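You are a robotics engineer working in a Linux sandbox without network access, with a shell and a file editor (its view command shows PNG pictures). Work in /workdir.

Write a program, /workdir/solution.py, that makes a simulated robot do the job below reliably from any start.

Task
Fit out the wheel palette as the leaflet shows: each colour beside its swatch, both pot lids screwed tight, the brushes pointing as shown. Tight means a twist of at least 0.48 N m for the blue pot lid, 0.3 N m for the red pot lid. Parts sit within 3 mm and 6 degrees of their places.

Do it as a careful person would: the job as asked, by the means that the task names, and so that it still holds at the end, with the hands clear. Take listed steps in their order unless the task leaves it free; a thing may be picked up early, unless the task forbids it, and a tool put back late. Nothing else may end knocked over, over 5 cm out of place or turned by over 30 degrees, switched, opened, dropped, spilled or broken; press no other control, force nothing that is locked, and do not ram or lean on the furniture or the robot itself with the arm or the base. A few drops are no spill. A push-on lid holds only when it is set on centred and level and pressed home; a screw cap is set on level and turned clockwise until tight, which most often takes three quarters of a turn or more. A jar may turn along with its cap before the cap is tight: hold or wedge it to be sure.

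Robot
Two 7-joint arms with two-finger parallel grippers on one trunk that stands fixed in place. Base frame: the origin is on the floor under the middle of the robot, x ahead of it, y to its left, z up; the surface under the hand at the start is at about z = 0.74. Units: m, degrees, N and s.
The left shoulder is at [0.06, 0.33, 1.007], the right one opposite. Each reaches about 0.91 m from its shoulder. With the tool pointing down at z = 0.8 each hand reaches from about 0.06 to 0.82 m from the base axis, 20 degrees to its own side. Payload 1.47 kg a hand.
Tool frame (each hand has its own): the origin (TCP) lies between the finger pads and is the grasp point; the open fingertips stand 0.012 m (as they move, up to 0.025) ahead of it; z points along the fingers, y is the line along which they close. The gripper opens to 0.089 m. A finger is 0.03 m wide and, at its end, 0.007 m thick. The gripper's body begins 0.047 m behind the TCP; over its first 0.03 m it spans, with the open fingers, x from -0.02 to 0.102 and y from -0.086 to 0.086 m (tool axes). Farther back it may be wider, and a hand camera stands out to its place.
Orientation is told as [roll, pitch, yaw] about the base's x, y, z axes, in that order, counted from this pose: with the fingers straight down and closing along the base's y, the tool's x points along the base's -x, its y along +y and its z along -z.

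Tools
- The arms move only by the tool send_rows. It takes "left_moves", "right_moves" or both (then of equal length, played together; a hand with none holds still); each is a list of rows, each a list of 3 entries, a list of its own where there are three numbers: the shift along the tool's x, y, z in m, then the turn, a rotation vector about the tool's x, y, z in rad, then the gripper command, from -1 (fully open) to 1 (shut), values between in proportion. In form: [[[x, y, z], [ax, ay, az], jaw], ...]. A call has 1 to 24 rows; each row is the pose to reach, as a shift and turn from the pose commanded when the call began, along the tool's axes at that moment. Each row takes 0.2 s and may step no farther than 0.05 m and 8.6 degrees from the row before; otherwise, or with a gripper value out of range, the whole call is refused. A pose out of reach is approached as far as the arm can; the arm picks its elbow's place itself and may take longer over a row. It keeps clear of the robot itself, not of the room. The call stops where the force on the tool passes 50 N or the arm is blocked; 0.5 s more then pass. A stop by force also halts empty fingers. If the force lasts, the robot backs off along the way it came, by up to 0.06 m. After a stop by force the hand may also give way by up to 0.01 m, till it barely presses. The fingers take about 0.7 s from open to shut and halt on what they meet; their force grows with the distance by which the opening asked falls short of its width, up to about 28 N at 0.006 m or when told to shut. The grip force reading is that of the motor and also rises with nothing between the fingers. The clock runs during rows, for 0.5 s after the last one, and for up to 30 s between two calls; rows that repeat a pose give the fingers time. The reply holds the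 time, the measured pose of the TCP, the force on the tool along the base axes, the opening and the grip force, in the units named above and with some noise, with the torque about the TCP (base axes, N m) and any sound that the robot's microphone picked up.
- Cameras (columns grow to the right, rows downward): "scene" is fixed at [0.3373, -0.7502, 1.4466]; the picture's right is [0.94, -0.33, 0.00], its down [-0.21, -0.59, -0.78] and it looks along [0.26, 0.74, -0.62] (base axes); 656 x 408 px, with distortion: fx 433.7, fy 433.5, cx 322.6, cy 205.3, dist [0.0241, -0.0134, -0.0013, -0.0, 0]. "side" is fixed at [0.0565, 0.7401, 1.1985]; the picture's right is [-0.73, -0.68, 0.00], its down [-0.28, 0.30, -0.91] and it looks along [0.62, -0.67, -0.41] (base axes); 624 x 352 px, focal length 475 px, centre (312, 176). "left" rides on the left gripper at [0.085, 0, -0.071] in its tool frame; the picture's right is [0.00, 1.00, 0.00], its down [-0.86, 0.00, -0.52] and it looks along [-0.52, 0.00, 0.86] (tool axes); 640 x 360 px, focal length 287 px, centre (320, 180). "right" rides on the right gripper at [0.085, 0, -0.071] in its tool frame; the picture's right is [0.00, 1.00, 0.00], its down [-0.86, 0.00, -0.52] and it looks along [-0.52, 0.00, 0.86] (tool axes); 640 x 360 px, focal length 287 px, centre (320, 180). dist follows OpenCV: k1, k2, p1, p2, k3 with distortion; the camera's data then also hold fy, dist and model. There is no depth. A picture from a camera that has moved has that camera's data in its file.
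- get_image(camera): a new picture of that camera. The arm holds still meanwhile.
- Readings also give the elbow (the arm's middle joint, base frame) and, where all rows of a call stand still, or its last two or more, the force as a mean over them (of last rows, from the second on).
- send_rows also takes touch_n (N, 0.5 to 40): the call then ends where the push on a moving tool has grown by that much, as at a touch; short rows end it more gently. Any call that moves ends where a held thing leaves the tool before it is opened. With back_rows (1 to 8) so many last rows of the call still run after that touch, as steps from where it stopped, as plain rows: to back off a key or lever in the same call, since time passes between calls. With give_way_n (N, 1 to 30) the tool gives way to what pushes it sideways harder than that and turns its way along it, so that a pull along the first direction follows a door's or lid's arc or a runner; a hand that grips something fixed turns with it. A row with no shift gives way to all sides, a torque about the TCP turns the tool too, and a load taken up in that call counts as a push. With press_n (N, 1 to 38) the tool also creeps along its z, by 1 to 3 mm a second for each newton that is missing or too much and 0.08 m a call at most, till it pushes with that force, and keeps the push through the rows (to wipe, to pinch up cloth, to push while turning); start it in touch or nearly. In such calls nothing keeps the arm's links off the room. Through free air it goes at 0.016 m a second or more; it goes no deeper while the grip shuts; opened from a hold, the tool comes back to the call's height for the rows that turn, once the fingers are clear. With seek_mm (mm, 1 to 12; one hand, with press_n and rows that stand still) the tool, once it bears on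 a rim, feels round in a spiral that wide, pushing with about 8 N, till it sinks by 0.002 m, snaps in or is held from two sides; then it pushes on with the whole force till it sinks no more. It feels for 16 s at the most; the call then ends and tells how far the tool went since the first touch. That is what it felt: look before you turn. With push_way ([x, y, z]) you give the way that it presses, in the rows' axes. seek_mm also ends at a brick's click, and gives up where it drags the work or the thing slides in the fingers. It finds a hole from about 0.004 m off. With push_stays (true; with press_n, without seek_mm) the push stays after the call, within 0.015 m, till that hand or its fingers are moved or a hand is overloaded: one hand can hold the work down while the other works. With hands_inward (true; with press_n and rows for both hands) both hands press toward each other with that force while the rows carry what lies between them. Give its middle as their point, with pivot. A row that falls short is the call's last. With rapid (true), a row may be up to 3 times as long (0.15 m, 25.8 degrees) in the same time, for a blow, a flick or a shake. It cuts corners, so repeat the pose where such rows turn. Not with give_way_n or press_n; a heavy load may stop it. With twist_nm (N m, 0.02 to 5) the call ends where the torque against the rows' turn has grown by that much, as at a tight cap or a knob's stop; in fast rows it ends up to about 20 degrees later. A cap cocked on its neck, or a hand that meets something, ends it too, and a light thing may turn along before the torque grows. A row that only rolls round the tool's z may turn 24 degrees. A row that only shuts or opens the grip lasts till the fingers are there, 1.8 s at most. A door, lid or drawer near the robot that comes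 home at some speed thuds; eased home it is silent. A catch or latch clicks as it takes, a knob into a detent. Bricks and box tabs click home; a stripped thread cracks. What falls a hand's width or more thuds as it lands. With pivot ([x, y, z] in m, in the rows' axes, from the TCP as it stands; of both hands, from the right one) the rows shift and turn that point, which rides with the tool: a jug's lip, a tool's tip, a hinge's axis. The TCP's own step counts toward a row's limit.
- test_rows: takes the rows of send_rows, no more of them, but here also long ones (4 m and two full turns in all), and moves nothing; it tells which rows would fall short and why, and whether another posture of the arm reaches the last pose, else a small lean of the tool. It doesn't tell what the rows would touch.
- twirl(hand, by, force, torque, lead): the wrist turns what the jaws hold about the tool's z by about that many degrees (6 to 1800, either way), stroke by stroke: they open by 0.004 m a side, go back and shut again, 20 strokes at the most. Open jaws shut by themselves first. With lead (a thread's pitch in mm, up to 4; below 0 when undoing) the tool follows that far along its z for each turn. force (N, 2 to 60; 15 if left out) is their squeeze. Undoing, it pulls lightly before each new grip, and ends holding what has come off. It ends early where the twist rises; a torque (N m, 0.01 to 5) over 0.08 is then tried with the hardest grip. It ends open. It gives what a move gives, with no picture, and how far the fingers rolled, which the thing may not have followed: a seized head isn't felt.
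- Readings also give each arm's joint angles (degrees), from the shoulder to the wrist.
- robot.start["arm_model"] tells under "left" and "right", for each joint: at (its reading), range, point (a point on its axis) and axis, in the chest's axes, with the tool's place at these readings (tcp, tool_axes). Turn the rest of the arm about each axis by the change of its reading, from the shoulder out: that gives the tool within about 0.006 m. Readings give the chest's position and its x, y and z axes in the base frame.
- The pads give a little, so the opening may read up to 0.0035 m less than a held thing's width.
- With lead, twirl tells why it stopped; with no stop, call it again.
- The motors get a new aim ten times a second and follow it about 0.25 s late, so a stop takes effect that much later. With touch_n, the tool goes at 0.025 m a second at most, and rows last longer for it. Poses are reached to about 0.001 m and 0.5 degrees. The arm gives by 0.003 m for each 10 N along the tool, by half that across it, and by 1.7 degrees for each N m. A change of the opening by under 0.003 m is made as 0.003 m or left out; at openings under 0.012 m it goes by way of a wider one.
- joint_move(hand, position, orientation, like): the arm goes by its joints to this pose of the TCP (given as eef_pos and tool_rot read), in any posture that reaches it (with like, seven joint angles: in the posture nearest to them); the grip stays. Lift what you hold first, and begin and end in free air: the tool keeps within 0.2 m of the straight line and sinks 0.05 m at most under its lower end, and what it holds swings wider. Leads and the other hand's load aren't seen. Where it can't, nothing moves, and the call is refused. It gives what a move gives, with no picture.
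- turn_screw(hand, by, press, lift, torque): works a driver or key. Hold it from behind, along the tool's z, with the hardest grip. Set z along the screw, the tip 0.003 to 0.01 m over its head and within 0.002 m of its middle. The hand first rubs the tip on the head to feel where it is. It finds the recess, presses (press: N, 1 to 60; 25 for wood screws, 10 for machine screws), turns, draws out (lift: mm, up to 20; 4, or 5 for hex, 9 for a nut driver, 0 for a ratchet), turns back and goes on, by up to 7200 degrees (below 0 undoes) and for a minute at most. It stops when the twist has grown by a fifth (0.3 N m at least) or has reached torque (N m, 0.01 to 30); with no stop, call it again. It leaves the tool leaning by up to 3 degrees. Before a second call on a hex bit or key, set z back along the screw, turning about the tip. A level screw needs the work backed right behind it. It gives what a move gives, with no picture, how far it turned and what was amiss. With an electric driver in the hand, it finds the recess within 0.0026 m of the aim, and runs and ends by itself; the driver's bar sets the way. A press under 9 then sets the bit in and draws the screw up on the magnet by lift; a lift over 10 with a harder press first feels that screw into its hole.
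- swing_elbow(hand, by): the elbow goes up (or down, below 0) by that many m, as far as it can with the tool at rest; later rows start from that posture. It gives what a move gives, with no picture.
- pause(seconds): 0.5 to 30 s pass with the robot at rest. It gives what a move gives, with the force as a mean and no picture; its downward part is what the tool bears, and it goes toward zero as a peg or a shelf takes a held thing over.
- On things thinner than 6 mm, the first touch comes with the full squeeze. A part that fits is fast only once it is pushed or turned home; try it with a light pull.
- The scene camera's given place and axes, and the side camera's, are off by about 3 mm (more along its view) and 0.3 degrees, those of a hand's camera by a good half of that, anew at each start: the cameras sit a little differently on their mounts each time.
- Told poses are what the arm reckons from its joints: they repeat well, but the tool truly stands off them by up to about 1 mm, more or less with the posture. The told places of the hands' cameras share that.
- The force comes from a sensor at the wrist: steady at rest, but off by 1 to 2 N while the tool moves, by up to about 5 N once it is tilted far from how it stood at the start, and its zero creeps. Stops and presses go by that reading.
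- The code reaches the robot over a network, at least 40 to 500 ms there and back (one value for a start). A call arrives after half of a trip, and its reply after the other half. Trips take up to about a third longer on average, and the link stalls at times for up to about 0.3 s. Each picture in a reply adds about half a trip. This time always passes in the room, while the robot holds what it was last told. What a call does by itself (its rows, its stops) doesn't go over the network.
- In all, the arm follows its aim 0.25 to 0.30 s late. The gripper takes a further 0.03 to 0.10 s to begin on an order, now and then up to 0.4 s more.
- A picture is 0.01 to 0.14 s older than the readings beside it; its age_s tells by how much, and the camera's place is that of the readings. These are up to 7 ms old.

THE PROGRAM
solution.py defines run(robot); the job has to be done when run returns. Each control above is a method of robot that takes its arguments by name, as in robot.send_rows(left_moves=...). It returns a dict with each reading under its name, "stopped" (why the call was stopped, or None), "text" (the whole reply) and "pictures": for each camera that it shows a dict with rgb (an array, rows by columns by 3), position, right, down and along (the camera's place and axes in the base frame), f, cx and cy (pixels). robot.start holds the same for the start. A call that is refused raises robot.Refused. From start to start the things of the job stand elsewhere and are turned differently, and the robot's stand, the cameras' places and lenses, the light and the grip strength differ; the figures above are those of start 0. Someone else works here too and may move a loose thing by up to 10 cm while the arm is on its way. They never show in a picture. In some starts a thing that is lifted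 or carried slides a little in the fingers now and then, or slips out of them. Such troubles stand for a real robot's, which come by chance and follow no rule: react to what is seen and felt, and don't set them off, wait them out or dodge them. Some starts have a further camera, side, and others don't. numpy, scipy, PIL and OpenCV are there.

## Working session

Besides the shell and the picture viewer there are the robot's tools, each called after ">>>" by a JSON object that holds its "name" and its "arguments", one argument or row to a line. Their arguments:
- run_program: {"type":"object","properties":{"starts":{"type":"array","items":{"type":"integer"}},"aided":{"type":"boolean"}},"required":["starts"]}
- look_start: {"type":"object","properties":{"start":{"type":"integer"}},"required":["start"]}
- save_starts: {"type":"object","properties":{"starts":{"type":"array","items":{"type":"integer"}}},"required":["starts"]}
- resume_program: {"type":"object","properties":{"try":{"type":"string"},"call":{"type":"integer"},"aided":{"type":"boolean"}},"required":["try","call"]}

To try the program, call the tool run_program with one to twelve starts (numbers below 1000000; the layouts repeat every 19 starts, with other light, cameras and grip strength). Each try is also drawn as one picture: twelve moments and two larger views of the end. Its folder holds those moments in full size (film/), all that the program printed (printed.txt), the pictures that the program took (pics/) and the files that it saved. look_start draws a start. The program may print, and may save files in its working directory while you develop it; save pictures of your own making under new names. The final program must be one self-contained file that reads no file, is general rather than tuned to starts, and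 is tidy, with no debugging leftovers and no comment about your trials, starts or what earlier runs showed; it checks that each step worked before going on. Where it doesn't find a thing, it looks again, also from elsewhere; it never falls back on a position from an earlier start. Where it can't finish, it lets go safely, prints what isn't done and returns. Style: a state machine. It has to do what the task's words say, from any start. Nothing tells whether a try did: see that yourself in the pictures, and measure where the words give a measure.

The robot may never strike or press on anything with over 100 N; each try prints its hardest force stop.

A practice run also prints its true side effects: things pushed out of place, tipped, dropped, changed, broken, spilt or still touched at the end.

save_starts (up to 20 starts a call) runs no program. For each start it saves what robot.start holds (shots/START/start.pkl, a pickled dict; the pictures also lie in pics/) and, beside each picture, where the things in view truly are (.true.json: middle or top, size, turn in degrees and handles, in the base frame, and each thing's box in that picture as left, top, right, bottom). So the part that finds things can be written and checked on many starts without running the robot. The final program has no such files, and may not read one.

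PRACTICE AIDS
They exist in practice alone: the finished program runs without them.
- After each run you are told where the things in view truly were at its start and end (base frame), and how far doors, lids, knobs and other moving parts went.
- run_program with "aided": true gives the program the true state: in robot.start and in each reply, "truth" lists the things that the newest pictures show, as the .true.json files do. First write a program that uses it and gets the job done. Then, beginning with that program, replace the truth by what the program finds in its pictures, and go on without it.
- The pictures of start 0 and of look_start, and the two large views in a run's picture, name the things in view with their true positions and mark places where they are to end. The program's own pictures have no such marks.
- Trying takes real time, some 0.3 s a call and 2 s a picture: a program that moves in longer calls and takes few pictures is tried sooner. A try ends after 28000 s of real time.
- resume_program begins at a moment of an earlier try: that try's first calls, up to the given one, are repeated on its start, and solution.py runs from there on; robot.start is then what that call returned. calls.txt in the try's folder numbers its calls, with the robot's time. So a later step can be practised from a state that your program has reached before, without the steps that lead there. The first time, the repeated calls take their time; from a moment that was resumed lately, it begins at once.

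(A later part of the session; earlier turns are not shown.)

```bash
cd /workdir; cat src/f_job.py
```

```text
# ---------------------------------------------------------------------------- the job

TOUCH, LIGHT_TOUCH = 5.0, 3.0   # N, at which a descent ends
MOST_ATTEMPTS = 15              # for each part
MOST_DESCENTS = 5               # in each attempt to seat it
RECESS_CONTRAST = 0.15          # from which a face counts as recessed
THREAD_FRICTION = 0.04          # N m of the twist that don't tighten a lid
TWIST_MARGIN = 0.11             # N m over the least twist that counts as tight
BEARING_TWIST = 0.1             # N m, from which a lid counts as bearing on its pot
LONGEST_TURN = 840.0            # a lid that is still loose after this hasn't caught its thread


class State(enum.Enum):
    FIND_PALETTE = "find_palette"
    SURVEY = "survey"
    CHOOSE = "choose"
    SEARCH = "search"
    PLAN = "plan"
    APPROACH = "approach"
    GRASP = "grasp"
    CARRY = "carry"
    ALIGN = "align"
    SEAT = "seat"
    SET_ASIDE = "set_aside"
    RELEASE = "release"
    CHECK = "check"
    REACH_LID = "reach_lid"
    TURN_LID = "turn_lid"
    INSPECT = "inspect"
    FINISH = "finish"
    DONE = "done"


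class Job:
    """The state machine: each state is a method that gives the next state."""

    def __init__(self, robot):
        self.arms = Arm(robot, "left"), Arm(robot, "right")
        self.arm = self.arms[0]       # the arm at work; the other one is parked
        self.world = World()
        self.part = None              # the part in work
        self.transfer = self.stroke = None
        self.held = None              # the part's pose in the tool's frame while it is held
        self.wobble = LOCKED          # how unsure its tilt in the fingers is
        self.views = []
        self.inspections = 0

    # Motions

    def travel(self, goal, opening=None):
        """Go up, and on to the goal or, if that is low, to a safe height over it."""
        arm = self.arm
        relief = self.world.relief()
        points = [gripper_points(width, 0.0) for width in (arm.width, opening or arm.width)]
        if self.held is not None:
            points.append(apply(self.held, self.part.shape.hull))

        def lift(poses):
            return lift_for(poses, np.vstack(points), relief, self.world.table)

        end = raised(goal, lift([goal]))
        if not np.allclose(arm.aim[:2], goal[:2], atol=0.003):
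            if lift([arm.aim]) > 0.001 and not arm.move(raised(arm.aim, lift([arm.aim]))):
                return False
            arm.opening = opening or arm.opening
            extra = lift(arm.path(end, 0.012))
            if extra > 0.002 and not (arm.move(raised(arm.aim, extra)) and arm.move(raised(end, extra))):
                return False
        arrived = arm.settle_at(end)
        if opening and opening != arm.opening:
            arm.set_opening(opening)
        return arrived

    def park(self):
        """Take the arm at work out of the way and into its plain posture; tells whether it got there."""
        arm = self.arm
        for _ in range(4):
            parked = self.travel(arm.compose((0.3, 0.6 * arm.sign, 1.0), 45))
            if parked and arm.wound < 25:
                break
            if parked:
                arm.unwind()
        return parked

    def use(self, arm):
        """Put this arm to work, unless the other one can't get out of its way."""
        if (arm is not self.arm or arm.wound > 70) and self.park():
            self.arm = arm
        return arm is self.arm

    def look_from(self, pose):
        self.travel(pose, FULL_OPENING if self.held is None else None)
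        return self.arm.look()

    def look_around(self, point, rolls, height):
        point = np.append(point[:2], self.world.table + MAT_THICKNESS)
        return [self.look_from(self.arm.viewpoint(point, roll, self.world.table + height)) for roll in rolls]

    def sweep(self):
        """Pictures of the palette and of the table on both sides of it, by both hands."""
        centre, views = self.world.palette[:3, 3], []
        for arm in sorted(self.arms, key=lambda arm: arm is not self.arm):
            if not self.use(arm):
                continue
            views += self.look_around(centre, (250, 140, 35), 0.155)
            for ahead, aside, roll in ((-0.18, 0.2, 50), (-0.15, 0.4, 50), (0.04, 0.38, 90), (0.04, 0.24, 90)):
                views += self.look_around(centre + (ahead, arm.sign * aside, 0.0), (roll,), 0.22)
        return views

    def feel_rim(self, point):
        """Press a little on the part; gives the level way from this point to where it bears."""
        arm = self.arm
        arm.follow([arm.aim] * 3)
        before = arm.load(point)
        arm.follow([raised(arm.aim, -0.0022)] * 4)
        force, torque = arm.load(point) - before
        note('   rim', np.round(force, 1), np.round(np.cross(force, torque) / dot(force, force) * 1e3))  # dbg
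        return np.cross(force, torque) * (1, 1, 0) / max(dot(force, force), 4.0)

    # Tests

    def whole_table(self):
        centre = self.world.mat[:2, 3]
        return centre - (0.36, 0.52), centre + (0.24, 0.52)

    def holds(self):
        return abs(self.arm.width - self.part.shape.grip_width) < 0.004

    def height_over(self, pose):
        return self.arm.pose[2, 3] - pose[2, 3]

    def palette_gone(self, views):
        wheel = apply(self.world.palette, HUB + circle(0.05, count=12))
        showing = [view for view in views if view.shows(wheel).mean() > 0.7]
        return bool(showing) and not track_palette(self.world, showing)

    def upside_down(self, pose, view):
        """Whether the held part shows the wrong face. After each such finding, the next must be clearer."""
        part = self.part
        contrast = recess_contrast(part, pose, view) if part.shape.mouth else None
        note('   recess', contrast and round(contrast, 2), round(part.recess_limit, 2))  # dbg
        if contrast is None or not part.recess_limit:
            return False
        wrong = part.shape.mouth * (contrast - part.recess_limit) < 0
        part.recess_limit = (part.recess_limit + contrast) / 2 if wrong else 0.0
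        return wrong

    def lost(self):
        """The part is no longer in the fingers; it is looked for under the hand."""
        note('LOST', self.part.name)  # dbg
        self.part.pose, self.held = self.arm.pose @ self.held, None
        self.part.recess_limit = RECESS_CONTRAST
        self.arm.set_opening(self.part.shape.grip_width + PLACE_PLAY)
        return State.SEARCH

    # States

    def find_palette(self):
        """Look down on the table from one place after another until the palette shows."""
        world, views = self.world, []
        for arm in self.arms[::-1] if self.held is None else (self.arm,):
            if not self.use(arm):
                continue
            for x, y, roll in ((0.46, 0.08, 35), (0.52, -0.05, 80), (0.5, 0.25, 60), (0.38, 0.05, 80)):
                views.append(self.look_from(arm.compose((x, arm.sign * y, world.table + 0.23), roll)))
                pose = find_palette(views, world.table + MAT_THICKNESS + PLATE_THICKNESS)
                if pose is not None:
                    world.move_palette(pose)
                    self.views = views
                    return State.SURVEY if world.mat is None else State.CHOOSE if self.held is None else State.CARRY
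        return State.FINISH

    def survey(self):
        """Set the cameras right on the palette, then find the mat and all parts."""
        world, views = self.world, self.views + self.sweep()
        world.palette = calibrate(world.palette, views, world.relief())
        world.mat = find_mat(views, world.table + MAT_THICKNESS, world.relief())
        note('calibrated', np.round(world.palette[:3, 3], 4), round(bearing(world.palette[:3, 0]), 2))  # dbg
        update_parts(world, views, *self.whole_table(), on_plate=False)
        return State.CHOOSE

    def choose(self):
        """Take up the next part of the earliest step, from the far side of the palette to the near."""
        waiting = [part for part in self.world.parts
                   if not part.done and part.attempts < MOST_ATTEMPTS and (part.pot is None or part.pot.done)]
        if not waiting:
            return State.INSPECT
        self.part = part = min(waiting, key=lambda part: (part.step, part.attempts // 6, -self.world.goal(part)[0, 3]))
        part.attempts += 1
        return State.SEARCH if part.pose is None else State.REACH_LID if part.seated else State.PLAN

    def search(self):
        """Look again around the part's last pose, and failing that over the whole table."""
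        world, part = self.world, self.part
        if part.pose is not None:
            centre, axis = part.middle, part.pose[:3, 2]
            views = self.look_around(centre, (40, 130, 220), 0.18)
            part.doubt()
            if self.palette_gone(views):
                return State.FIND_PALETTE
            update_parts(world, views, centre[:2] - 0.17, centre[:2] + 0.17, on_plate=True)
            if part.pose is not None and part.shape.mouth and dot(axis, part.pose[:3, 2]) < -0.8:
                part.pose = part.shape.reversed(part.pose)     # the outline doesn't tell its faces apart
        if part.pose is None:
            views = self.sweep()
            if self.palette_gone(views):
                return State.FIND_PALETTE
            update_parts(world, views, *self.whole_table(), on_plate=True)
        if part.pose is None:
            part.attempts += MOST_ATTEMPTS // 3
        return State.CHOOSE

    def plan(self):
        self.transfer = plan_part(sorted(self.arms, key=lambda arm: arm is not self.arm), self.world, self.part)
        return State.APPROACH if self.transfer else State.SEARCH

    def approach(self):
        """Hover over the part, see that it is still there and aim the grasp anew."""
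        world, part, transfer = self.world, self.part, self.transfer
        if not (self.use(transfer.arm) and self.travel(transfer.pick, part.shape.grip_width + PICK_PLAY)):
            self.park()
            return State.CHOOSE
        view, relief = self.arm.look(), world.relief(without=part)
        pose = sight(world, part, part.pose, [view])
        if pose is None:
            return State.SEARCH
        views = [view] + part.views[:3]
        refined, score = match_part(part, pose, views, relief)
        alike = angle_between(refined[:3, 2], pose[:3, 2]) < 40
        part.pose, part.views = refined if alike and score > 0.4 else pose, views
        check_truth(self, 'sighted')  # dbg
        self.transfer = plan_transfer([self.arm], part.shape, part.pose, [transfer.goal], relief)
        if self.transfer is None:
            return State.CHOOSE
        self.transfer.final = transfer.final
        note('   plan', self.arm.side, int(transfer.final), round(self.transfer.cost, 1), [round(angle_between(p[:3, 2], -UP)) for p in (self.transfer.pick, self.transfer.place)])  # dbg
        return State.GRASP

    def grasp(self):
        arm, part, pick = self.arm, self.part, self.transfer.pick
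        if not self.travel(pick, part.shape.grip_width + PICK_PLAY):
            return State.CHOOSE
        arm.move(pick, 0.02, touch_n=TOUCH)
        if self.height_over(pick) > 0.002:
            return State.SEARCH
        arm.set_opening(0.0)
        if not self.holds():
            arm.set_opening(part.shape.grip_width + PICK_PLAY)
            return State.SEARCH
        lag = (arm.pose - pick)[:3, 3]
        self.held = np.linalg.inv(shift(*lag - pick[:3, 1] * dot(lag, pick[:3, 1])) @ pick) @ part.pose
        self.wobble = 3.0 if tilt_of(part.shape, part.pose) > 3 else LOCKED
        if tilt_of(part.shape, part.pose) > 50:
            part.recess_limit = part.recess_limit or RECESS_CONTRAST
        self.world.put(part, None)
        return State.CARRY

    def carry(self):
        arrived = self.travel(self.transfer.place)
        if not arrived and self.holds():
            arrived = self.park() and self.holds() and self.travel(self.transfer.place)
        if not self.holds():
            return self.lost()
        return State.ALIGN if arrived else State.SET_ASIDE

    def align(self):
        """See in one picture how the part lies in the fingers and where its seat is."""
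        world, part, arm, transfer = self.world, self.part, self.arm, self.transfer
        view = arm.look()
        pose = fit_held(part.shape, view.tool @ self.held, view, self.wobble)
        self.held = np.linalg.inv(view.tool) @ pose
        check_truth(self, 'held', pose)  # dbg
        if transfer.final and self.upside_down(pose, view):
            self.held = part.shape.reversed(self.held)
            return State.SET_ASIDE
        if transfer.final:
            for solid in part.shape.solids:
                view.mask(apply(pose, solid))
            if not track_palette(world, [view], part.place[:3, 3] * (1, 1, 0), 0.06):
                part.attempts += 1
                return State.FIND_PALETTE if part.attempts < MOST_ATTEMPTS else State.SET_ASIDE
            transfer.goal = world.goal(part)
        place = place_for(arm, part.shape, self.held, transfer.goal, world.relief())
        if place is None:
            return State.SET_ASIDE
        transfer.place = place
        near = np.hypot(*(place - arm.aim)[:2, 3]) < 0.015 and np.linalg.norm(difference(arm.aim, place)[1]) < 8
        part.attempts += not near
        return State.SEAT if near or part.attempts > MOST_ATTEMPTS else State.CARRY

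    def seat(self):
        """Lower the part until it bears; while that is on the rim, lift it and try the likeliest other offset."""
        arm, part, transfer = self.arm, self.part, self.transfer
        depth, play = (part.depth, 0.5 * part.depth) if transfer.final else (0.0, 0.008)
        foot, axes = transfer.goal[:3, 3] + depth * UP, self.world.palette[:3, :3]
        seating, drift = Seating(part.shape), np.zeros(3)
        self.travel(transfer.place)
        for _ in range(MOST_DESCENTS):
            aim = seating.likeliest() - drift
            place = shift(*axes[:, :2] @ aim[:2]) @ about(foot, turn(UP * aim[2])) @ transfer.place
            if arm.settle_at(raised(place, depth + 0.002), touch_n=TOUCH):
                arm.move(raised(place, -0.012), 0.0008, touch_n=LIGHT_TOUCH)
            gap, moved = self.height_over(place), arm.pose @ np.linalg.inv(transfer.place)
            offset = np.append((apply(moved, transfer.goal[:3, 3]) - foot) @ axes[:, :2], rotation_of(moved)[2])
            note('   gap', round(gap * 1e3, 1), np.round(offset * (1e3, 1e3, 1), 1))  # dbg
            if not self.holds():
                return self.lost()
            if gap < play:
                return State.RELEASE
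            if gap > depth + 0.003:
                break
            play, drift = max(play, gap - 0.6 * depth), 0.6 * drift + 0.4 * (offset - aim) * (1, 1, 0)
            seating.touched(offset, np.zeros(3) if part.shape.lying else self.feel_rim(foot) @ axes)
            arm.move(raised(arm.aim, 0.004))
        if depth < gap < depth + 0.003:     # it hangs lower in the fingers than was thought
            self.held = np.linalg.inv(transfer.place) @ raised(transfer.place @ self.held, depth - gap)
        part.attempts, self.wobble = part.attempts + 1, 3.0
        return State.SET_ASIDE if part.attempts % 3 == 0 or part.attempts > MOST_ATTEMPTS else State.CARRY

    def set_aside(self):
        """Aim for a free spot, from which the part can be taken anew."""
        world, part, arm = self.world, self.part, self.arm
        relief, now = world.relief(), arm.aim @ self.held
        spots = free_spots(world, part, relief, (now[:3, 3],))
        part.attempts += not self.transfer.final
        for spot in spots[part.attempts % 2:] if part.attempts < MOST_ATTEMPTS + 3 else ():
            place = place_for(arm, part.shape, self.held, spot, relief)
            if place is not None:
                self.transfer = Transfer(arm, None, place, spot, 0.0, False)
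                return State.CARRY
        spot = spots[0] if spots else now
        spot = resting(part.shape, shift(*(spot - now)[:2, 3]) @ now, relief.height(spot[:3, 3]))
        self.travel(spot @ np.linalg.inv(self.held))
        arm.move(raised(spot @ np.linalg.inv(self.held), -0.005), 0.004, touch_n=TOUCH)
        self.transfer = Transfer(arm, None, arm.aim, spot, 0.0, False)
        return State.RELEASE

    def release(self):
        part, goal = self.part, self.transfer.goal
        self.arm.set_opening(part.shape.grip_width + PLACE_PLAY)
        self.held = None
        self.world.put(part, goal)
        if self.transfer.final:
            return State.CHECK
        return State.CHOOSE if abs(goal[2, 2]) > 0.99 else State.SEARCH     # it may have tipped or rolled

    def check(self):
        """See from above that the part sits in its place."""
        world, part = self.world, self.part
        view = self.look_from(self.arm.aim)
        track_palette(world, [view], part.place[:3, 3] * (1, 1, 0), 0.06)
        pose = sight(world, part, world.goal(part), [view])
        if pose is None:
            return State.SEARCH
        world.put(part, pose, [view])
        check_truth(self, 'placed')  # dbg
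        return State.CHOOSE

    def reach_lid(self):
        """Bring the open fingers round a lid that lies on its pot."""
        lid = self.part
        self.stroke = plan_stroke(sorted(self.arms, key=lambda arm: arm is not self.arm), lid, self.world.relief(without=lid))
        if self.stroke is None:
            return State.SEARCH
        start = self.stroke.pose(lid.pose, 0.0)
        if not (self.use(self.stroke.arm) and self.travel(start, LID.grip_width + PICK_PLAY)):
            self.park()
            return State.CHOOSE
        self.arm.move(start, 0.02, touch_n=TOUCH)
        return State.TURN_LID if self.height_over(start) < 0.002 else State.SEARCH

    def turn_lid(self):
        """One clockwise stroke: steadily while the lid runs freely, then in steps up to the twist asked for."""
        arm, lid, stroke = self.arm, self.part, self.stroke
        before, axis, angle, bears, stalls = lid.turned, lid.pose[:3, 3], 0.0, False, 0

        def turn_to(*angles, **options):
            sunk = [lid.sunk(before + each) - lid.sunk(before) for each in angles]
            return arm.follow([raised(stroke.pose(lid.pose, a), -down) for a, down in zip(angles, sunk)], **options)

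        turn_to(0.0, 0.0, 0.0)
        zero = arm.load(axis)
        arm.set_opening(0.0)
        if not self.holds():
            arm.set_opening(LID.grip_width + PICK_PLAY)
            return State.SEARCH
        while angle < stroke.span - 2 + 12 * bears and lid.twist < lid.torque + TWIST_MARGIN and stalls < 4:
            if bears:
                turn_to(*[angle + 2.0] * 4)
                twist = (arm.load(axis) - zero)[1, 2] - THREAD_FRICTION
                bears, stalls = twist > BEARING_TWIST / 2, stalls + 1 if twist < lid.twist + 0.02 else 0
                lid.twist = max(lid.twist, twist)
                note('   twist', round(before + angle), round(twist, 2))  # dbg
            else:
                bears = not turn_to(*np.arange(angle + 2, stroke.span + 1, 3.0), twist_nm=BEARING_TWIST)
            angle = -rotation_of(arm.aim @ np.linalg.inv(stroke.pose(lid.pose, 0.0)))[2]
        cocked = bears and before + angle < 120
        if cocked:
            turn_to(*np.linspace(angle, 0.0, int(angle / 4) + 2))
        arm.set_opening(LID.grip_width + PICK_PLAY)
        lid.turned = before + angle
        note('   stroke', round(lid.turned), round(lid.twist, 2))  # dbg
        if cocked or (lid.turned > LONGEST_TURN and lid.twist < BEARING_TWIST):
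            lid.seated, lid.turned, lid.twist = False, 0.0, 0.0
            return State.CHOOSE
        lid.pose = raised(lid.pose, lid.sunk(before) - lid.sunk(lid.turned))
        if lid.twist >= lid.torque + TWIST_MARGIN or stalls >= 4:
            return State.CHECK
        arm.follow([stroke.pose(lid.pose, each) for each in np.linspace(angle, 0.0, int(angle / 7.5) + 2)[1:]])
        return State.TURN_LID

    def inspect(self):
        """Look the whole palette over once more; what has left its place is taken up again."""
        world = self.world
        self.inspections += 1
        views = self.look_around(world.palette[:3, 3], (40, 130, 220), 0.2)
        if self.palette_gone(views):
            return State.FIND_PALETTE if self.inspections < 3 else State.FINISH
        update_parts(world, views, world.palette[:2, 3] - 0.22, world.palette[:2, 3] + 0.22, on_plate=True)
        if self.inspections >= 3 or all(part.done for part in world.parts):
            return State.FINISH
        for part in world.parts:
            part.attempts = min(part.attempts, MOST_ATTEMPTS - 5)
        return State.CHOOSE

    def finish(self):
        if self.held is not None:
            self.part.attempts = max(self.part.attempts, MOST_ATTEMPTS)
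            return State.SET_ASIDE
        self.park()
        missing = [part.name for part in self.world.parts if not part.done]
        print("Not done: " + ", ".join(missing) if missing else "The palette is fitted out.")
        return State.DONE


def run(robot):
    job, state = Job(robot), State.FIND_PALETTE
    prepare(job)  # dbg
    while state is not State.DONE:
        note(state.name, job.part.name if job.part else '')  # dbg
        state = getattr(job, state.value)()
```

```bash
cd /workdir; cat src/e_plan.py
```

```text
# ---------------------------------------------------------------------------- planning

PICK_PLAY, PLACE_PLAY = 0.010, 0.005    # how much wider than a part the fingers open
TRAVEL_HEIGHT = 0.063                   # over the table; clear of any loose part
STEEPEST = 56                           # how far the tool may lean from upright


def gripper_points(width, play):
    """Points on the underside of the gripper as it opens from this width by the play."""
    ends = [(width / 2, 0.0), ((width + play) / 2 + 0.002, 0.0)]
    flank = [((width + play) / 2 + out, back)
             for out, back in ((0.007, 0.0), (0.0085, 0.017), (0.01, 0.035), (0.02, 0.046), (0.033, 0.057))]
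    fingers = [(x, side * y, fingertip(width) - back)
               for x in np.linspace(-0.015, 0.015, 5) for side in (-1, 1) for y, back in ends + flank]
    half = (width + play) / 2 + 0.042
    body = grid(np.linspace(-0.02, 0.102, 7), np.linspace(-half, half, 7), [-0.047])
    neck = grid([-0.05], (-0.04, 0.0, 0.04), (-0.08, -0.11, -0.14))
    return np.vstack([fingers, body, neck, circle(0.07, -0.24, 6)])


def carried(poses, points):
    return points @ poses[:, :3, :3].transpose(0, 2, 1) + poses[:, None, :3, 3]


def headroom(poses, points, relief, margin):
    """For each tool pose, the least height of the tool's points over the relief."""
    world = carried(poses, points)
    return np.min(world[..., 2] - relief.height(world, margin), axis=1)


def lift_for(poses, points, relief, table):
    """How far these tool poses must be raised for the tool's points to pass over everything."""
    world = carried(np.array(poses), points)
    floor = np.maximum(relief.height(world, 0.008) + 0.012, table + TRAVEL_HEIGHT)
    return max(0.0, float(np.max(floor - world[..., 2])))


@cache
def grasps_of(shape):
    """Tool poses on a part in its own frame, and their costs."""
    poses, costs = [], []
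    for rank, grip in enumerate(shape.grips):
        for lean in np.arange(-30, 31, 5) if shape.lying else np.arange(-90, 91, 5):
            if shape.lying:
                tips = [shift(z=BRUSH_GRIP) @ turn((0, lean + way, 0)) @ TOOL_DOWN @ shift(z=grip) for way in (90, -90)]
            else:   # a leaning finger holds the part near its lower corner, and reaches past its axis
                corner, past = 0.007 * np.clip(lean / 20, -1, 1), 0.005 * abs(lean / 90) ** 3
                tips = [turn(UP * spin) @ shift(z=grip) @ turn((0, lean, 0)) @ TOOL_DOWN @ shift(aside, 0.0, past)
                        for spin in (range(0, 90, 5) if shape.foot else (0,))
                        for aside in (corner, 0.2 * corner)[:1 + (35 <= abs(lean) <= 55)]]
            poses += [tip @ shift(z=-fingertip(shape.grip_width)) for tip in tips]
            costs += [1.2 * rank + (lean / 15) ** 2] * len(tips)
    poses, costs = np.array(poses), np.array(costs)
    if shape.foot or shape.lying:
        return poses, costs
    return np.vstack([poses, shape.reversed(np.eye(4)) @ poses]), np.append(costs, costs + 1)


@cache
def spins_of(shape):
    """The turns about a part's axis that leave it looking the same."""
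    return np.array([turn(UP * spin) for spin in range(0, 360, 90 if shape.foot else 5)])


def pose_costs(arm, shape, poses, relief, picking):
    """What it costs the arm to pick or place a part with these tool poses; infinite if it can't."""
    tilt = angle_between(poses[..., :3, 2], -UP)
    costs = np.where(tilt < STEEPEST, (tilt / 25) ** 2 + (poses[..., 2, 1] / 0.2) ** 2, np.inf)
    left = costs < 30
    costs[~left] = np.inf
    costs[left] += np.maximum(arm.strain(poses[left]), arm.strain(raised(poses[left], 0.045)))
    costs[left] += abs(arm.posture(poses[left])[2] - 80) / 400
    points = gripper_points(shape.grip_width, PICK_PLAY if picking else PLACE_PLAY)
    for margin, room, fine in ((0.001, 0.0008, np.inf), (0.002, 0.001, 3.0), (0.004 + 0.002 * picking, 0.0018, 1.5)):
        left = np.isfinite(costs)
        if left.any():
            costs[left] += np.where(headroom(poses[left], points, relief, margin) < room, fine, 0.0)
    return costs


def cheapest_spins(arm, shape, pose, grasps, relief, picking):
    """For each grasp, the cheapest tool pose on a part that has this pose, and its cost."""
    poses = pose @ spins_of(shape)[None] @ grasps[:, None]
    costs = pose_costs(arm, shape, poses, relief, picking)
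    best = np.arange(len(grasps)), costs.argmin(axis=1)
    return poses[best], costs[best]


@dataclass
class Transfer:
    """One arm's way of taking a part and putting it down."""
    arm: Arm
    pick: np.ndarray
    place: np.ndarray
    goal: np.ndarray          # the part's pose afterwards
    cost: float
    final: bool = True        # the goal is the part's place on the palette


def plan_transfer(arms, shape, start, goals, relief):
    """The cheapest way of taking a part from one pose to one of the goals, or None."""
    grasps, grasp_costs = grasps_of(shape)
    best = None
    for arm in arms:
        picks, pick_costs = cheapest_spins(arm, shape, start, grasps, relief, True)
        usable = np.isfinite(pick_costs)
        for goal in goals if usable.any() else ():
            places, place_costs = cheapest_spins(arm, shape, goal, grasps[usable], relief, False)
            costs = (grasp_costs + pick_costs)[usable] + place_costs
            k = costs.argmin()
            if costs[k] < (best.cost if best else np.inf):
                best = Transfer(arm, picks[usable][k], places[k], goal, costs[k])
    return best


def place_for(arm, shape, held, goal, relief):
    """The tool pose that brings a held part to the goal with little turning, or None."""
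    poses = goal @ spins_of(shape) @ np.linalg.inv(held)
    turning = np.array([np.linalg.norm(difference(arm.aim, pose)[1]) for pose in poses])
    costs = pose_costs(arm, shape, poses, relief, False) + np.minimum(turning / 5, 2 + turning / 200)
    return poses[costs.argmin()] if np.isfinite(costs.min()) else None


def free_spots(world, part, relief, near):
    """Poses on clear, level ground where the part may wait, the nearest to these points first."""
    shape = part.shape
    points = apply(world.mat, grid(np.arange(-0.27, 0.12, 0.02), np.arange(-0.36, 0.37, 0.02), [0.0]))
    points[:, 2] = relief.height(points)
    detour = sum(np.linalg.norm(points - point, axis=1) for point in near) + 0.3 * abs(points[:, 0] - 0.5)
    spots = []
    for point in points[np.argsort(detour)]:
        for yaw in (0, 90, 180, 270) if shape.lying else (0,):
            pose = shift(*point) @ turn(UP * yaw) @ turn((-90 * shape.lying, 0, 0))
            heights = apply(pose, np.vstack([shape.hull, np.outer(np.linspace(shape.z[0], shape.z[-1], 12), UP)]))
            level = np.ptp(relief.height(heights + circle(0.008, count=4)[:, None])) < 0.001
            if level and point[2] < world.table + 0.01 and relief.height(heights, 0.025).max() < world.table + 0.01:
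                if all(np.linalg.norm(point - spot[:3, 3]) > 0.05 or yaw for spot in spots):
                    spots.append(resting(shape, pose, point[2] + 0.004 * shape.lying))    # room for the fingertips
        if len(spots) >= 16:
            break
    return spots


def plan_righting(arms, shape, start, spots, relief):
    """A transfer that lets a fallen part tip upright on a free spot, or else lays it on its side there."""
    for tilt in (0.6 * np.degrees(np.arctan2(shape.radius, shape.middle[2])), 90):
        goals = [resting(shape, turn_on_spot(shape, spot, lean), spot[2, 3])
                 for spot in spots[:5] for lean in tilt * heading(np.arange(0, 360, 45))]
        transfer = plan_transfer(arms, shape, start, goals, relief)
        if transfer:
            return replace(transfer, final=False)
    return None


def plan_part(arms, world, part):
    """The next transfer of a part: to its place, or by way of a free spot if that is much easier."""
    shape, relief, goal = part.shape, world.relief(without=part), world.goal(part)
    fallen = tilt_of(shape, part.pose) > 50
    best = None if fallen else plan_transfer(arms, shape, part.pose, [goal], relief)
    lowest = best.cost if best else np.inf
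    spots = free_spots(world, part, relief, (part.middle, goal[:3, 3])) if lowest > 9 else []
    for spot in [] if fallen else spots:
        first = plan_transfer(arms, shape, part.pose, [spot], relief)
        second = first and plan_transfer(arms, shape, spot, [goal], relief)
        if second and first.cost / 2 + second.cost + 4 < lowest:
            best, lowest = replace(first, final=False), first.cost / 2 + second.cost + 4
            if lowest < 9:
                break
    return best if best or shape.lying else plan_righting(arms, shape, part.pose, spots, relief)


class Seating:
    """How far a seat may lie from where it was seen; each touch on its rim rules some offsets out.

    An offset is a shift along the palette's x and y, and a turn.
    """
    CLEARANCE = 0.0005

    def __init__(self, shape):
        if shape.lying:     # the points at which the part may bear, and the ways in which they then overlap
            self.points, self.ways = grid([0.0], np.repeat(CLIP_PLACES, 2), [0.0]), heading(np.arange(4) * 180)
        elif shape.foot:
            self.points = np.repeat(rectangle(shape.foot[0], shape.foot[0]), 2, axis=0)
            self.ways = heading(np.arange(1, 9) // 2 * 90)
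        else:
            self.points, self.ways = circle(shape.radius, count=16), circle(-1 if shape.hollow else 1, count=16)
        steps, spins = np.linspace(-0.003, 0.003, 31), np.linspace(-2, 2, 9) if shape.foot else [0.0]
        self.offsets, self.layout = grid(steps, steps, spins), (len(steps), len(steps), len(spins))
        self.odds = (1 + np.sum((self.offsets / (0.0016, 0.0016, 1.2)) ** 2, axis=1)) ** -3

    def likeliest(self):
        return self.offsets[gaussian_filter(self.odds.reshape(self.layout), (2, 2, 1), mode="constant").argmax()]

    def touched(self, offset, lever):
        """At this offset the part bore on the rim, about where the lever points."""
        motions = np.column_stack([self.ways[:, :2], np.radians(np.cross(self.points, self.ways)[:, 2])])
        bears = expit(((offset - self.offsets) @ motions.T - self.CLEARANCE) / 0.00015)
        nearness = np.exp(-0.5 * dot(self.points - lever, self.points - lever) / 0.012 ** 2)
        self.odds *= np.max(bears * (nearness / nearness.max() + 0.1), axis=1)


@dataclass
class Stroke:
    """One arm's way of turning a lid clockwise."""
    arm: Arm
    start: np.ndarray         # the tool's pose in the lid's frame
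    span: float

    def pose(self, lid_pose, angle):
        return lid_pose @ turn(-UP * angle) @ self.start


def plan_stroke(arms, lid, relief):
    """The best stroke on a lid, or None."""
    grasps, grasp_costs = grasps_of(lid.shape)
    starts = spins_of(lid.shape)[None, ::-1] @ grasps[:, None]
    best, lowest = None, np.inf
    for arm in arms:
        costs = pose_costs(arm, lid.shape, lid.pose @ starts, relief, True) + grasp_costs[:, None]
        costs[abs(arm.posture(lid.pose @ starts)[2] - 180) > 150] = np.inf
        for steps in (24, 18, 12, 8):
            worst = np.max([np.roll(costs, -k, axis=1) for k in range(steps + 1)], axis=0) + 48 / steps
            if worst.min() < lowest:
                best, lowest = Stroke(arm, starts.reshape(-1, 4, 4)[worst.argmin()], 5 * steps), worst.min()
    return best
```

```bash
cd /workdir; cat src/a_base.py src/b_kit.py
```

```text
"""Fit out the wheel palette: colour cakes, mixing cup, pots, lids, tape roll and brushes.

The hand cameras find the palette and the parts by fitting their outlines. One part after
the other is then grasped, carried, seated by touch and checked in a picture.
Lengths are in metres and angles in degrees; a pose is a 4 x 4 matrix in the base frame.
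"""
import enum
from dataclasses import dataclass, field, replace
from functools import cache, partial

import cv2
import numpy as np
from scipy.ndimage import gaussian_filter
from scipy.spatial.transform import Rotation
from scipy.special import expit

# ---------------------------------------------------------------------------- geometry

UP = np.array([0.0, 0.0, 1.0])
TOOL_DOWN = np.diag([-1.0, 1.0, -1.0, 1.0])


def unit(vectors):
    return vectors / (np.linalg.norm(vectors, axis=-1, keepdims=True) + 1e-12)


def dot(a, b):
    return np.sum(a * b, axis=-1)


def angle_between(a, b):
    return np.degrees(np.arccos(np.clip(dot(unit(a), unit(b)), -1, 1)))


def heading(angle):
    """Level unit vectors at these angles from the x axis."""
    angle = np.radians(angle)
    return np.stack([np.cos(angle), np.sin(angle), np.zeros_like(angle)], axis=-1)


def bearing(vector):
    return np.degrees(np.arctan2(vector[1], vector[0]))


def shift(x=0.0, y=0.0, z=0.0):
    pose = np.eye(4)
    pose[:3, 3] = x, y, z
    return pose


def turn(vector):
    """The pose that is turned by this rotation vector."""
    pose = np.eye(4)
    pose[:3, :3] = Rotation.from_rotvec(np.radians(vector)).as_matrix()
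    return pose


def rotation_of(pose):
    """The rotation vector of a pose."""
    return np.degrees(Rotation.from_matrix(pose[:3, :3]).as_rotvec())


def difference(start, end):
    """Shift and rotation vector from one pose to another, along the axes of the first."""
    step = np.linalg.inv(start) @ end
    return step[:3, 3], rotation_of(step)


def apply(pose, points):
    return np.asarray(points) @ pose[:3, :3].T + pose[:3, 3]


def about(point, motion):
    """A motion that is made about this point instead of the origin."""
    return shift(*point) @ motion @ shift(*-np.asarray(point))


def raised(pose, height):
    return shift(z=height) @ pose


def grid(*axes):
    return np.stack(np.meshgrid(*axes, indexing="ij"), axis=-1).reshape(-1, len(axes))

# ---------------------------------------------------------------------------- the kit

TABLE_TOP, MAT_THICKNESS, PLATE_THICKNESS = 0.74, 0.008, 0.014
MAT_HALF, PLATE_HALF = (0.16, 0.395), (0.165, 0.109)

# Colours as a camera sees them, with the table as white.
COLOURS = {
    "pink": (1.22, 0.67, 0.95), "red": (1.06, 0.27, 0.265), "orange": (1.22, 0.64, 0.22),
    "yellow": (1.32, 1.13, 0.19), "black": (0.23, 0.22, 0.24), "grey": (0.82, 0.84, 0.89),
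    "brown": (0.535, 0.315, 0.24), "beige": (1.075, 0.905, 0.6), "green": (0.28, 0.77, 0.3),
    "teal": (0.21, 0.95, 1.0), "blue": (0.245, 0.39, 1.04), "purple": (0.63, 0.33, 0.86),
}
POT_COLOURS = {"red": (0.95, 0.23, 0.23), "blue": (0.22, 0.42, 0.95)}

# The palette's frame lies on its plate: x runs toward the clips, y toward the blue socket.
HUB = np.array([-0.058, 0.0, 0.0])
WHEEL = {name: 30.0 * k for k, name in enumerate(COLOURS)}
WELLS = {name: HUB + 0.083 * heading(angle) for name, angle in WHEEL.items()}
SOCKETS = {"red": (0.078, -0.072, 0.0), "blue": (0.078, 0.072, 0.0)}
SOCKET_INNER, SOCKET_OUTER, SOCKET_HEIGHT = 0.02475, 0.02725, 0.008
PEG = (0.078, 0.0, 0.0)
CLIP_ROWS, CLIP_PLACES = {"red": 0.126, "black": 0.152}, (0.02, -0.06)

TIGHT = {"red": 0.3, "blue": 0.48}
THREAD_PITCH, LID_LOOSE = 0.003, 0.041


def circle(radius, z=0.0, count=36):
    return radius * heading(np.arange(count) * 360 / count) + z * UP


def rectangle(half_x, half_y, z=0.0):
    return np.array([(half_x, half_y, z), (-half_x, half_y, z), (-half_x, -half_y, z), (half_x, -half_y, z)])


def line_edge(start, end, bright=0, spacing=0.002):
    """An edge: rows of point, tangent and its brighter side (1 left, -1 right, 0 unknown)."""
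    start, end = np.asarray(start, float), np.asarray(end, float)
    count = max(2, round(np.linalg.norm(end - start) / spacing))
    points = start + np.outer((np.arange(count) + 0.5) / count, end - start)
    return np.column_stack([points, np.tile(unit(end - start), (count, 1)), np.full(count, bright)])


def arc_edge(radius, z, bright=0, first=0.0, last=360.0, centre=0.0):
    count = max(3, round(np.radians(last - first) * max(radius / 0.0022, 5)))
    angles = first + (last - first) * (np.arange(count) + 0.5) / count
    points = centre + radius * heading(angles) + z * UP
    return np.column_stack([points, heading(angles + 90), np.full(count, bright)])


def box_edges(half, low, high, eye, centre=0.0, bright=0, spacing=0.002):
    """The silhouette of a flat box: the foot of walls that face the eye, the top of the others."""
    corners = rectangle(*half) + centre
    edges = []
    for start, end in zip(corners, np.roll(corners, -1, axis=0)):
        z = low if dot(np.cross(end - start, UP), eye - start) > 0 else high
        edges.append(line_edge(start + z * UP, end + z * UP, bright, spacing))
    return np.vstack(edges)


def mat_edges(eye):
    return box_edges(MAT_HALF, -MAT_THICKNESS, 0.0, eye, spacing=0.008)


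def palette_edges(eye, empty_sockets=()):
    edges = [box_edges((SOCKET_OUTER,) * 2, 0.0, SOCKET_HEIGHT, eye, centre, -1) for centre in SOCKETS.values()]
    edges += [box_edges((SOCKET_INNER,) * 2, SOCKET_HEIGHT, 0.0, eye, centre, 1) for centre in empty_sockets]
    for angle in WHEEL.values():
        for side, radius in ((1, 0.038), (-1, 0.0625)):
            border = heading(angle + 12.9 * side)
            edges.append(arc_edge(radius, 0.0, side, angle - 11, angle + 11, HUB))
            edges.append(line_edge(HUB + 0.04 * border, HUB + 0.061 * border, side, 0.003))
    return np.vstack(edges)


def wall(inner, outer):
    """The convex pieces of a wall between two closed outlines."""
    return list(np.stack([inner, outer, np.roll(inner, 1, axis=0), np.roll(outer, 1, axis=0)], axis=1))


def palette_tops():
    """The top faces of the plate, the peg, the clips and the walls of all seats."""
    tops = [rectangle(*PLATE_HALF), PEG + circle(0.0112, 0.02)]
    tops += [centre + rectangle(0.0086, 0.004, 0.02) for centre in grid(list(CLIP_ROWS.values()), CLIP_PLACES, [0.0])]
    tops += wall(HUB + circle(0.0285, 0.005, 20), HUB + circle(0.0305, 0.005, 20))
    for centre in WELLS.values():
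        tops += wall(centre + circle(0.0165, 0.006, 12), centre + circle(0.0187, 0.006, 12))
    for centre in SOCKETS.values():
        tops += wall(*(centre + rectangle(half, half, SOCKET_HEIGHT) for half in (SOCKET_INNER, SOCKET_OUTER)))
    return tops


@dataclass(eq=False)
class Shape:
    """A body of revolution about its z axis, possibly on a square foot."""
    profile: list             # (z, radius) from bottom to top
    rims: list                # (z, radius, bright) circles that show as edges
    skin: np.ndarray          # points at which its colour shows
    grips: tuple              # where the fingertips may reach: heights, or depths past a lying axis
    grip_width: float
    foot: tuple = None        # half width and height of the square foot
    lying: bool = False       # it rests and is fitted with its axis level
    hollow: bool = False      # it goes over its seat, not into it
    mouth: int = 0            # 1 if only its top face is recessed, -1 if only its bottom face
    wall: float = 0.0         # the thickness of the wall round that recess

    def __post_init__(self):
        self.z, self.r = np.transpose(self.profile)
        self.radius = self.r.max()
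        self.middle = UP * (self.z[0] + self.z[-1]) / 2
        self.solids = [np.vstack([circle(r, z, 20) for z, r in np.linspace(low, high, 2 + 8 * self.lying)])
                       for low, high in zip(self.profile, self.profile[1:])]
        if self.foot:
            half, height = self.foot
            self.solids.append(np.vstack([rectangle(half, half), rectangle(half, half, height)]))
        self.hull = np.vstack(self.solids)

    def edges(self, eye):
        """The edges that an eye at this place may see."""
        edges = [arc_edge(r, z, bright) for z, r, bright in self.rims]
        distance = np.hypot(*eye[:2])
        for (z0, r0), (z1, r1) in zip(self.profile, self.profile[1:]):
            if z1 - z0 > 0.004 and distance > r0:
                spread = np.degrees(np.arccos(r0 / distance))
                for side in heading(bearing(eye) + np.array([spread, -spread])):
                    edges.append(line_edge(r0 * side + z0 * UP, r1 * side + z1 * UP))
        if self.foot:
            edges.append(box_edges((self.foot[0],) * 2, 0.0, self.foot[1], eye))
        return np.vstack(edges)

    def reversed(self, pose):
        """This pose with the body's ends swapped; a brush's handle stays where it is."""
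        return pose @ about(UP * HANDLE_MIDDLE if self.lying else self.middle, turn((0, 180, 0)))

    def contains(self, points):
        x, y, z = np.moveaxis(points, -1, 0)
        inside = np.hypot(x, y) < np.interp(z, self.z, self.r, 0, 0) - 0.0002
        if self.foot:
            inside |= (np.maximum(abs(x), abs(y)) < self.foot[0] - 0.0002) & (z < self.foot[1])
        return inside & (z < self.z[-1] - 0.0002)


CAKE = Shape([(0, 0.015), (0.016, 0.015)], [(0, 0.01455, 0), (0.0159, 0.01495, 0)],
             circle(0.008, 0.014, 16), (0.008, 0.0095, 0.011), 0.03, mouth=1, wall=0.0015)
CUP = Shape([(0, 0.027), (0.022, 0.027)], [(0, 0.0268, 0), (0.0217, 0.0271, 1), (0.0217, 0.0242, -1)],
            circle(0.014, 0.003, 16), (0.009, 0.012, 0.015), 0.054, mouth=1, wall=0.0028)
TAPE = Shape([(0, 0.021), (0.018, 0.021)], [(0, 0.021, 0), (0.018, 0.021, 0), (0.018, 0.0124, 0)],
             circle(0.0162, 0.018, 16), (0.007, 0.0095, 0.012), 0.041, hollow=True)
POT = Shape([(0, 0.021), (0.034, 0.021), (0.0341, 0.0195), (0.045, 0.0195)],
            [(0.045, 0.0195, 0), (0.045, 0.0165, 0)],
            circle(0.014, 0.02, 16), (0.018, 0.023), 0.042, foot=(0.0238, 0.004))
LID = Shape([(0, 0.0233), (0.0125, 0.0233)], [(0, 0.0233, 0), (0.0119, 0.0233, 0)],
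            circle(0.012, 0.012, 16), (0.0028, 0.0045, 0.0065), 0.047, hollow=True, mouth=-1, wall=0.0032)
BRUSH = Shape([(-0.088, 0.0027), (-0.076, 0.0048), (0.036, 0.0048), (0.045, 0.004), (0.0451, 0.0034),
               (0.068, 0.0027), (0.076, 0.0032), (0.09, 0.0005)],
              [(-0.088, 0.0027, 0), (0.045, 0.0039, 0), (0.068, 0.0028, 0)],
              np.outer(np.linspace(-0.07, 0.03, 16), UP), (0.007, 0.0035), 0.01, lying=True)
BRUSH_GRIP, HANDLE_MIDDLE = -0.012, -0.0215


@dataclass(eq=False)
class Part:
    name: str
    step: int                 # its step on the leaflet
    shape: Shape
    colour: tuple
    place: np.ndarray         # its pose on the palette
    depth: float              # how far it sinks from the rim of its seat to that pose
    torque: float = 0.0       # the twist that makes a lid tight
    pot: "Part" = None        # and the pot that it closes
    pose: np.ndarray = None   # where it was last seen, or None
    hint: np.ndarray = None   # where it was before it went missing
    views: list = field(default_factory=list)   # pictures since it last moved
    seated: bool = False
    turned: float = 0.0       # how far a lid has been screwed on
    twist: float = 0.0        # and the twist that it has taken
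    recess_limit: float = 0.0   # after a tumble, the contrast from which a face counts as recessed
    attempts: int = 0

    @property
    def middle(self):
        return apply(self.pose, self.shape.middle)

    @property
    def done(self):
        return self.seated and self.twist >= self.torque

    def doubt(self):
        """Forget a loose part's pose; one that was seated counts as seated until it is seen elsewhere."""
        if self.pose is not None and not self.seated:
            self.hint, self.pose = self.pose, None

    def sunk(self, turned):
        """How far a lid has run down its thread after this turn."""
        return min(self.depth, THREAD_PITCH * turned / 360)


def kit():
    """All parts with their steps, as the leaflet shows them."""
    steps = {2: "pink red orange yellow", 3: "green teal blue purple", 4: "black grey brown beige"}
    parts = [Part(f"{name} cake", step, CAKE, COLOURS[name], shift(*WELLS[name]), 0.0055)
             for step, names in steps.items() for name in names.split()]
    parts.append(Part("mixing cup", 5, CUP, (0.85, 0.89, 0.93), shift(*HUB), 0.0045))
    for name, colour in POT_COLOURS.items():
        socket = shift(*SOCKETS[name])
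        pot = Part(f"{name} pot", 6, POT, colour, socket, SOCKET_HEIGHT)
        parts += [pot, Part(f"{name} lid", 7, LID, colour, raised(socket, LID_LOOSE), 0.004, TIGHT[name], pot)]
    parts.append(Part("tape roll", 8, TAPE, (1.135, 1.03, 0.74), shift(*PEG), 0.02))
    for name, row in CLIP_ROWS.items():
        place = shift(row, 0.0, 0.017) @ turn((-90, 0, 0))
        parts.append(Part(f"{name} brush", 9, BRUSH, COLOURS[name], place, 0.008))
    return parts


class Relief:
    """A height map, drawn from (height, outline) prisms."""
    ORIGIN, SIZE, CELL = np.array([0.1, -0.9]), (1000, 1700), 0.001

    def __init__(self, floor, prisms):
        self.cells = np.full(self.SIZE, floor, np.float32)
        for height, outline in sorted(prisms, key=lambda prism: prism[0]):
            corners = np.round((outline[:, :2] - self.ORIGIN)[:, ::-1] / self.CELL * 16).astype(np.int32)
            cv2.fillConvexPoly(self.cells, cv2.convexHull(corners), float(height), shift=4)

    def height(self, points, margin=0.0):
        """The greatest height within the margin of each point."""
        index = np.round((points[..., :2] - self.ORIGIN) / self.CELL).astype(int)
        index = np.clip(index, 0, np.subtract(self.SIZE, 1))
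        cells, span = self.cells, round(margin / self.CELL)
        if span and index.size:
            flat = index.reshape(-1, 2)
            low, high = np.maximum(flat.min(axis=0) - span, 0), flat.max(axis=0) + span + 1
            kernel = cv2.getStructuringElement(cv2.MORPH_ELLIPSE, (2 * span + 1,) * 2)
            cells, index = cv2.dilate(cells[low[0]:high[0], low[1]:high[1]], kernel), index - low
        return cells[index[..., 0], index[..., 1]]


class World:
    """What is known about the table: mat, palette, brush rest and parts."""

    def __init__(self):
        self.palette = self.mat = None
        self.rests = {}           # for each brush, its pose on the rest
        self.parts = kit()
        self.palette_tops = palette_tops()

    @property
    def table(self):
        if self.palette is None:
            return TABLE_TOP
        return self.palette[2, 3] - PLATE_THICKNESS - MAT_THICKNESS

    def goal(self, part):
        goal = self.palette @ part.place
        if part.pot and part.pot.seated:
            goal[:2, 3] = part.pot.pose[:2, 3]
        return raised(goal, -part.sunk(part.turned))

    def move_palette(self, palette):
        for part in self.parts:
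            if part.seated:
                part.pose, part.views = palette @ np.linalg.inv(self.palette) @ part.pose, []
        self.palette = palette

    def covered(self, part):
        return any(other.pot is part and other.seated for other in self.parts)

    def put(self, part, pose, views=()):
        """Note where a part is, and whether that is its place."""
        part.pose, part.views, part.seated = pose, list(views), False
        if pose is None:
            return
        goal = self.goal(part)
        offset = part.middle - apply(goal, part.shape.middle)
        near = np.hypot(*offset[:2]) < 0.0027 and abs(offset[2]) < 0.0025
        slipped = part.shape.lying and abs(dot(offset, goal[:3, 2])) > 0.0017     # the clips let a brush slide
        part.seated = bool(near and not slipped and angle_between(pose[:3, 2], goal[:3, 2]) < 6)
        if not part.seated:
            part.turned = part.twist = 0.0
        off_plate = np.any(abs(apply(np.linalg.inv(self.palette), part.middle)[:2]) > PLATE_HALF)
        if part.shape.lying and off_plate and part.middle[2] > self.table + 0.025:
            self.rests[part] = shift(*pose[:3, 3]) @ turn(UP * (bearing(pose[:3, 2]) - 90))

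    def relief(self, without=None):
        """The height map of all that is known, except for one part."""
        prisms = []

        def add(pose, outline):
            points = apply(pose, outline)
            prisms.append((points[:, 2].max(), points))

        if self.mat is not None:
            add(self.mat, rectangle(*MAT_HALF))
            for back in np.arange(0.0, 0.16, 0.01):     # the leaflet leans back behind the mat
                add(self.mat @ shift(MAT_HALF[0] + 0.028 + back), rectangle(0.01, 0.22, 0.02 + 1.9 * back))
        if self.palette is not None:
            for top in self.palette_tops:
                add(self.palette, top)
        for rest in self.rests.values():
            add(rest, rectangle(0.024, 0.06, -0.018) + (0, -0.02, 0))
            for along in CLIP_PLACES:
                add(rest, rectangle(0.012, 0.005, 0.004) + (0, along, 0))
        for part in self.parts:
            if part is not without and part.pose is not None:
                for solid in part.shape.solids:
                    add(part.pose, solid)
        return Relief(self.table, prisms)
```

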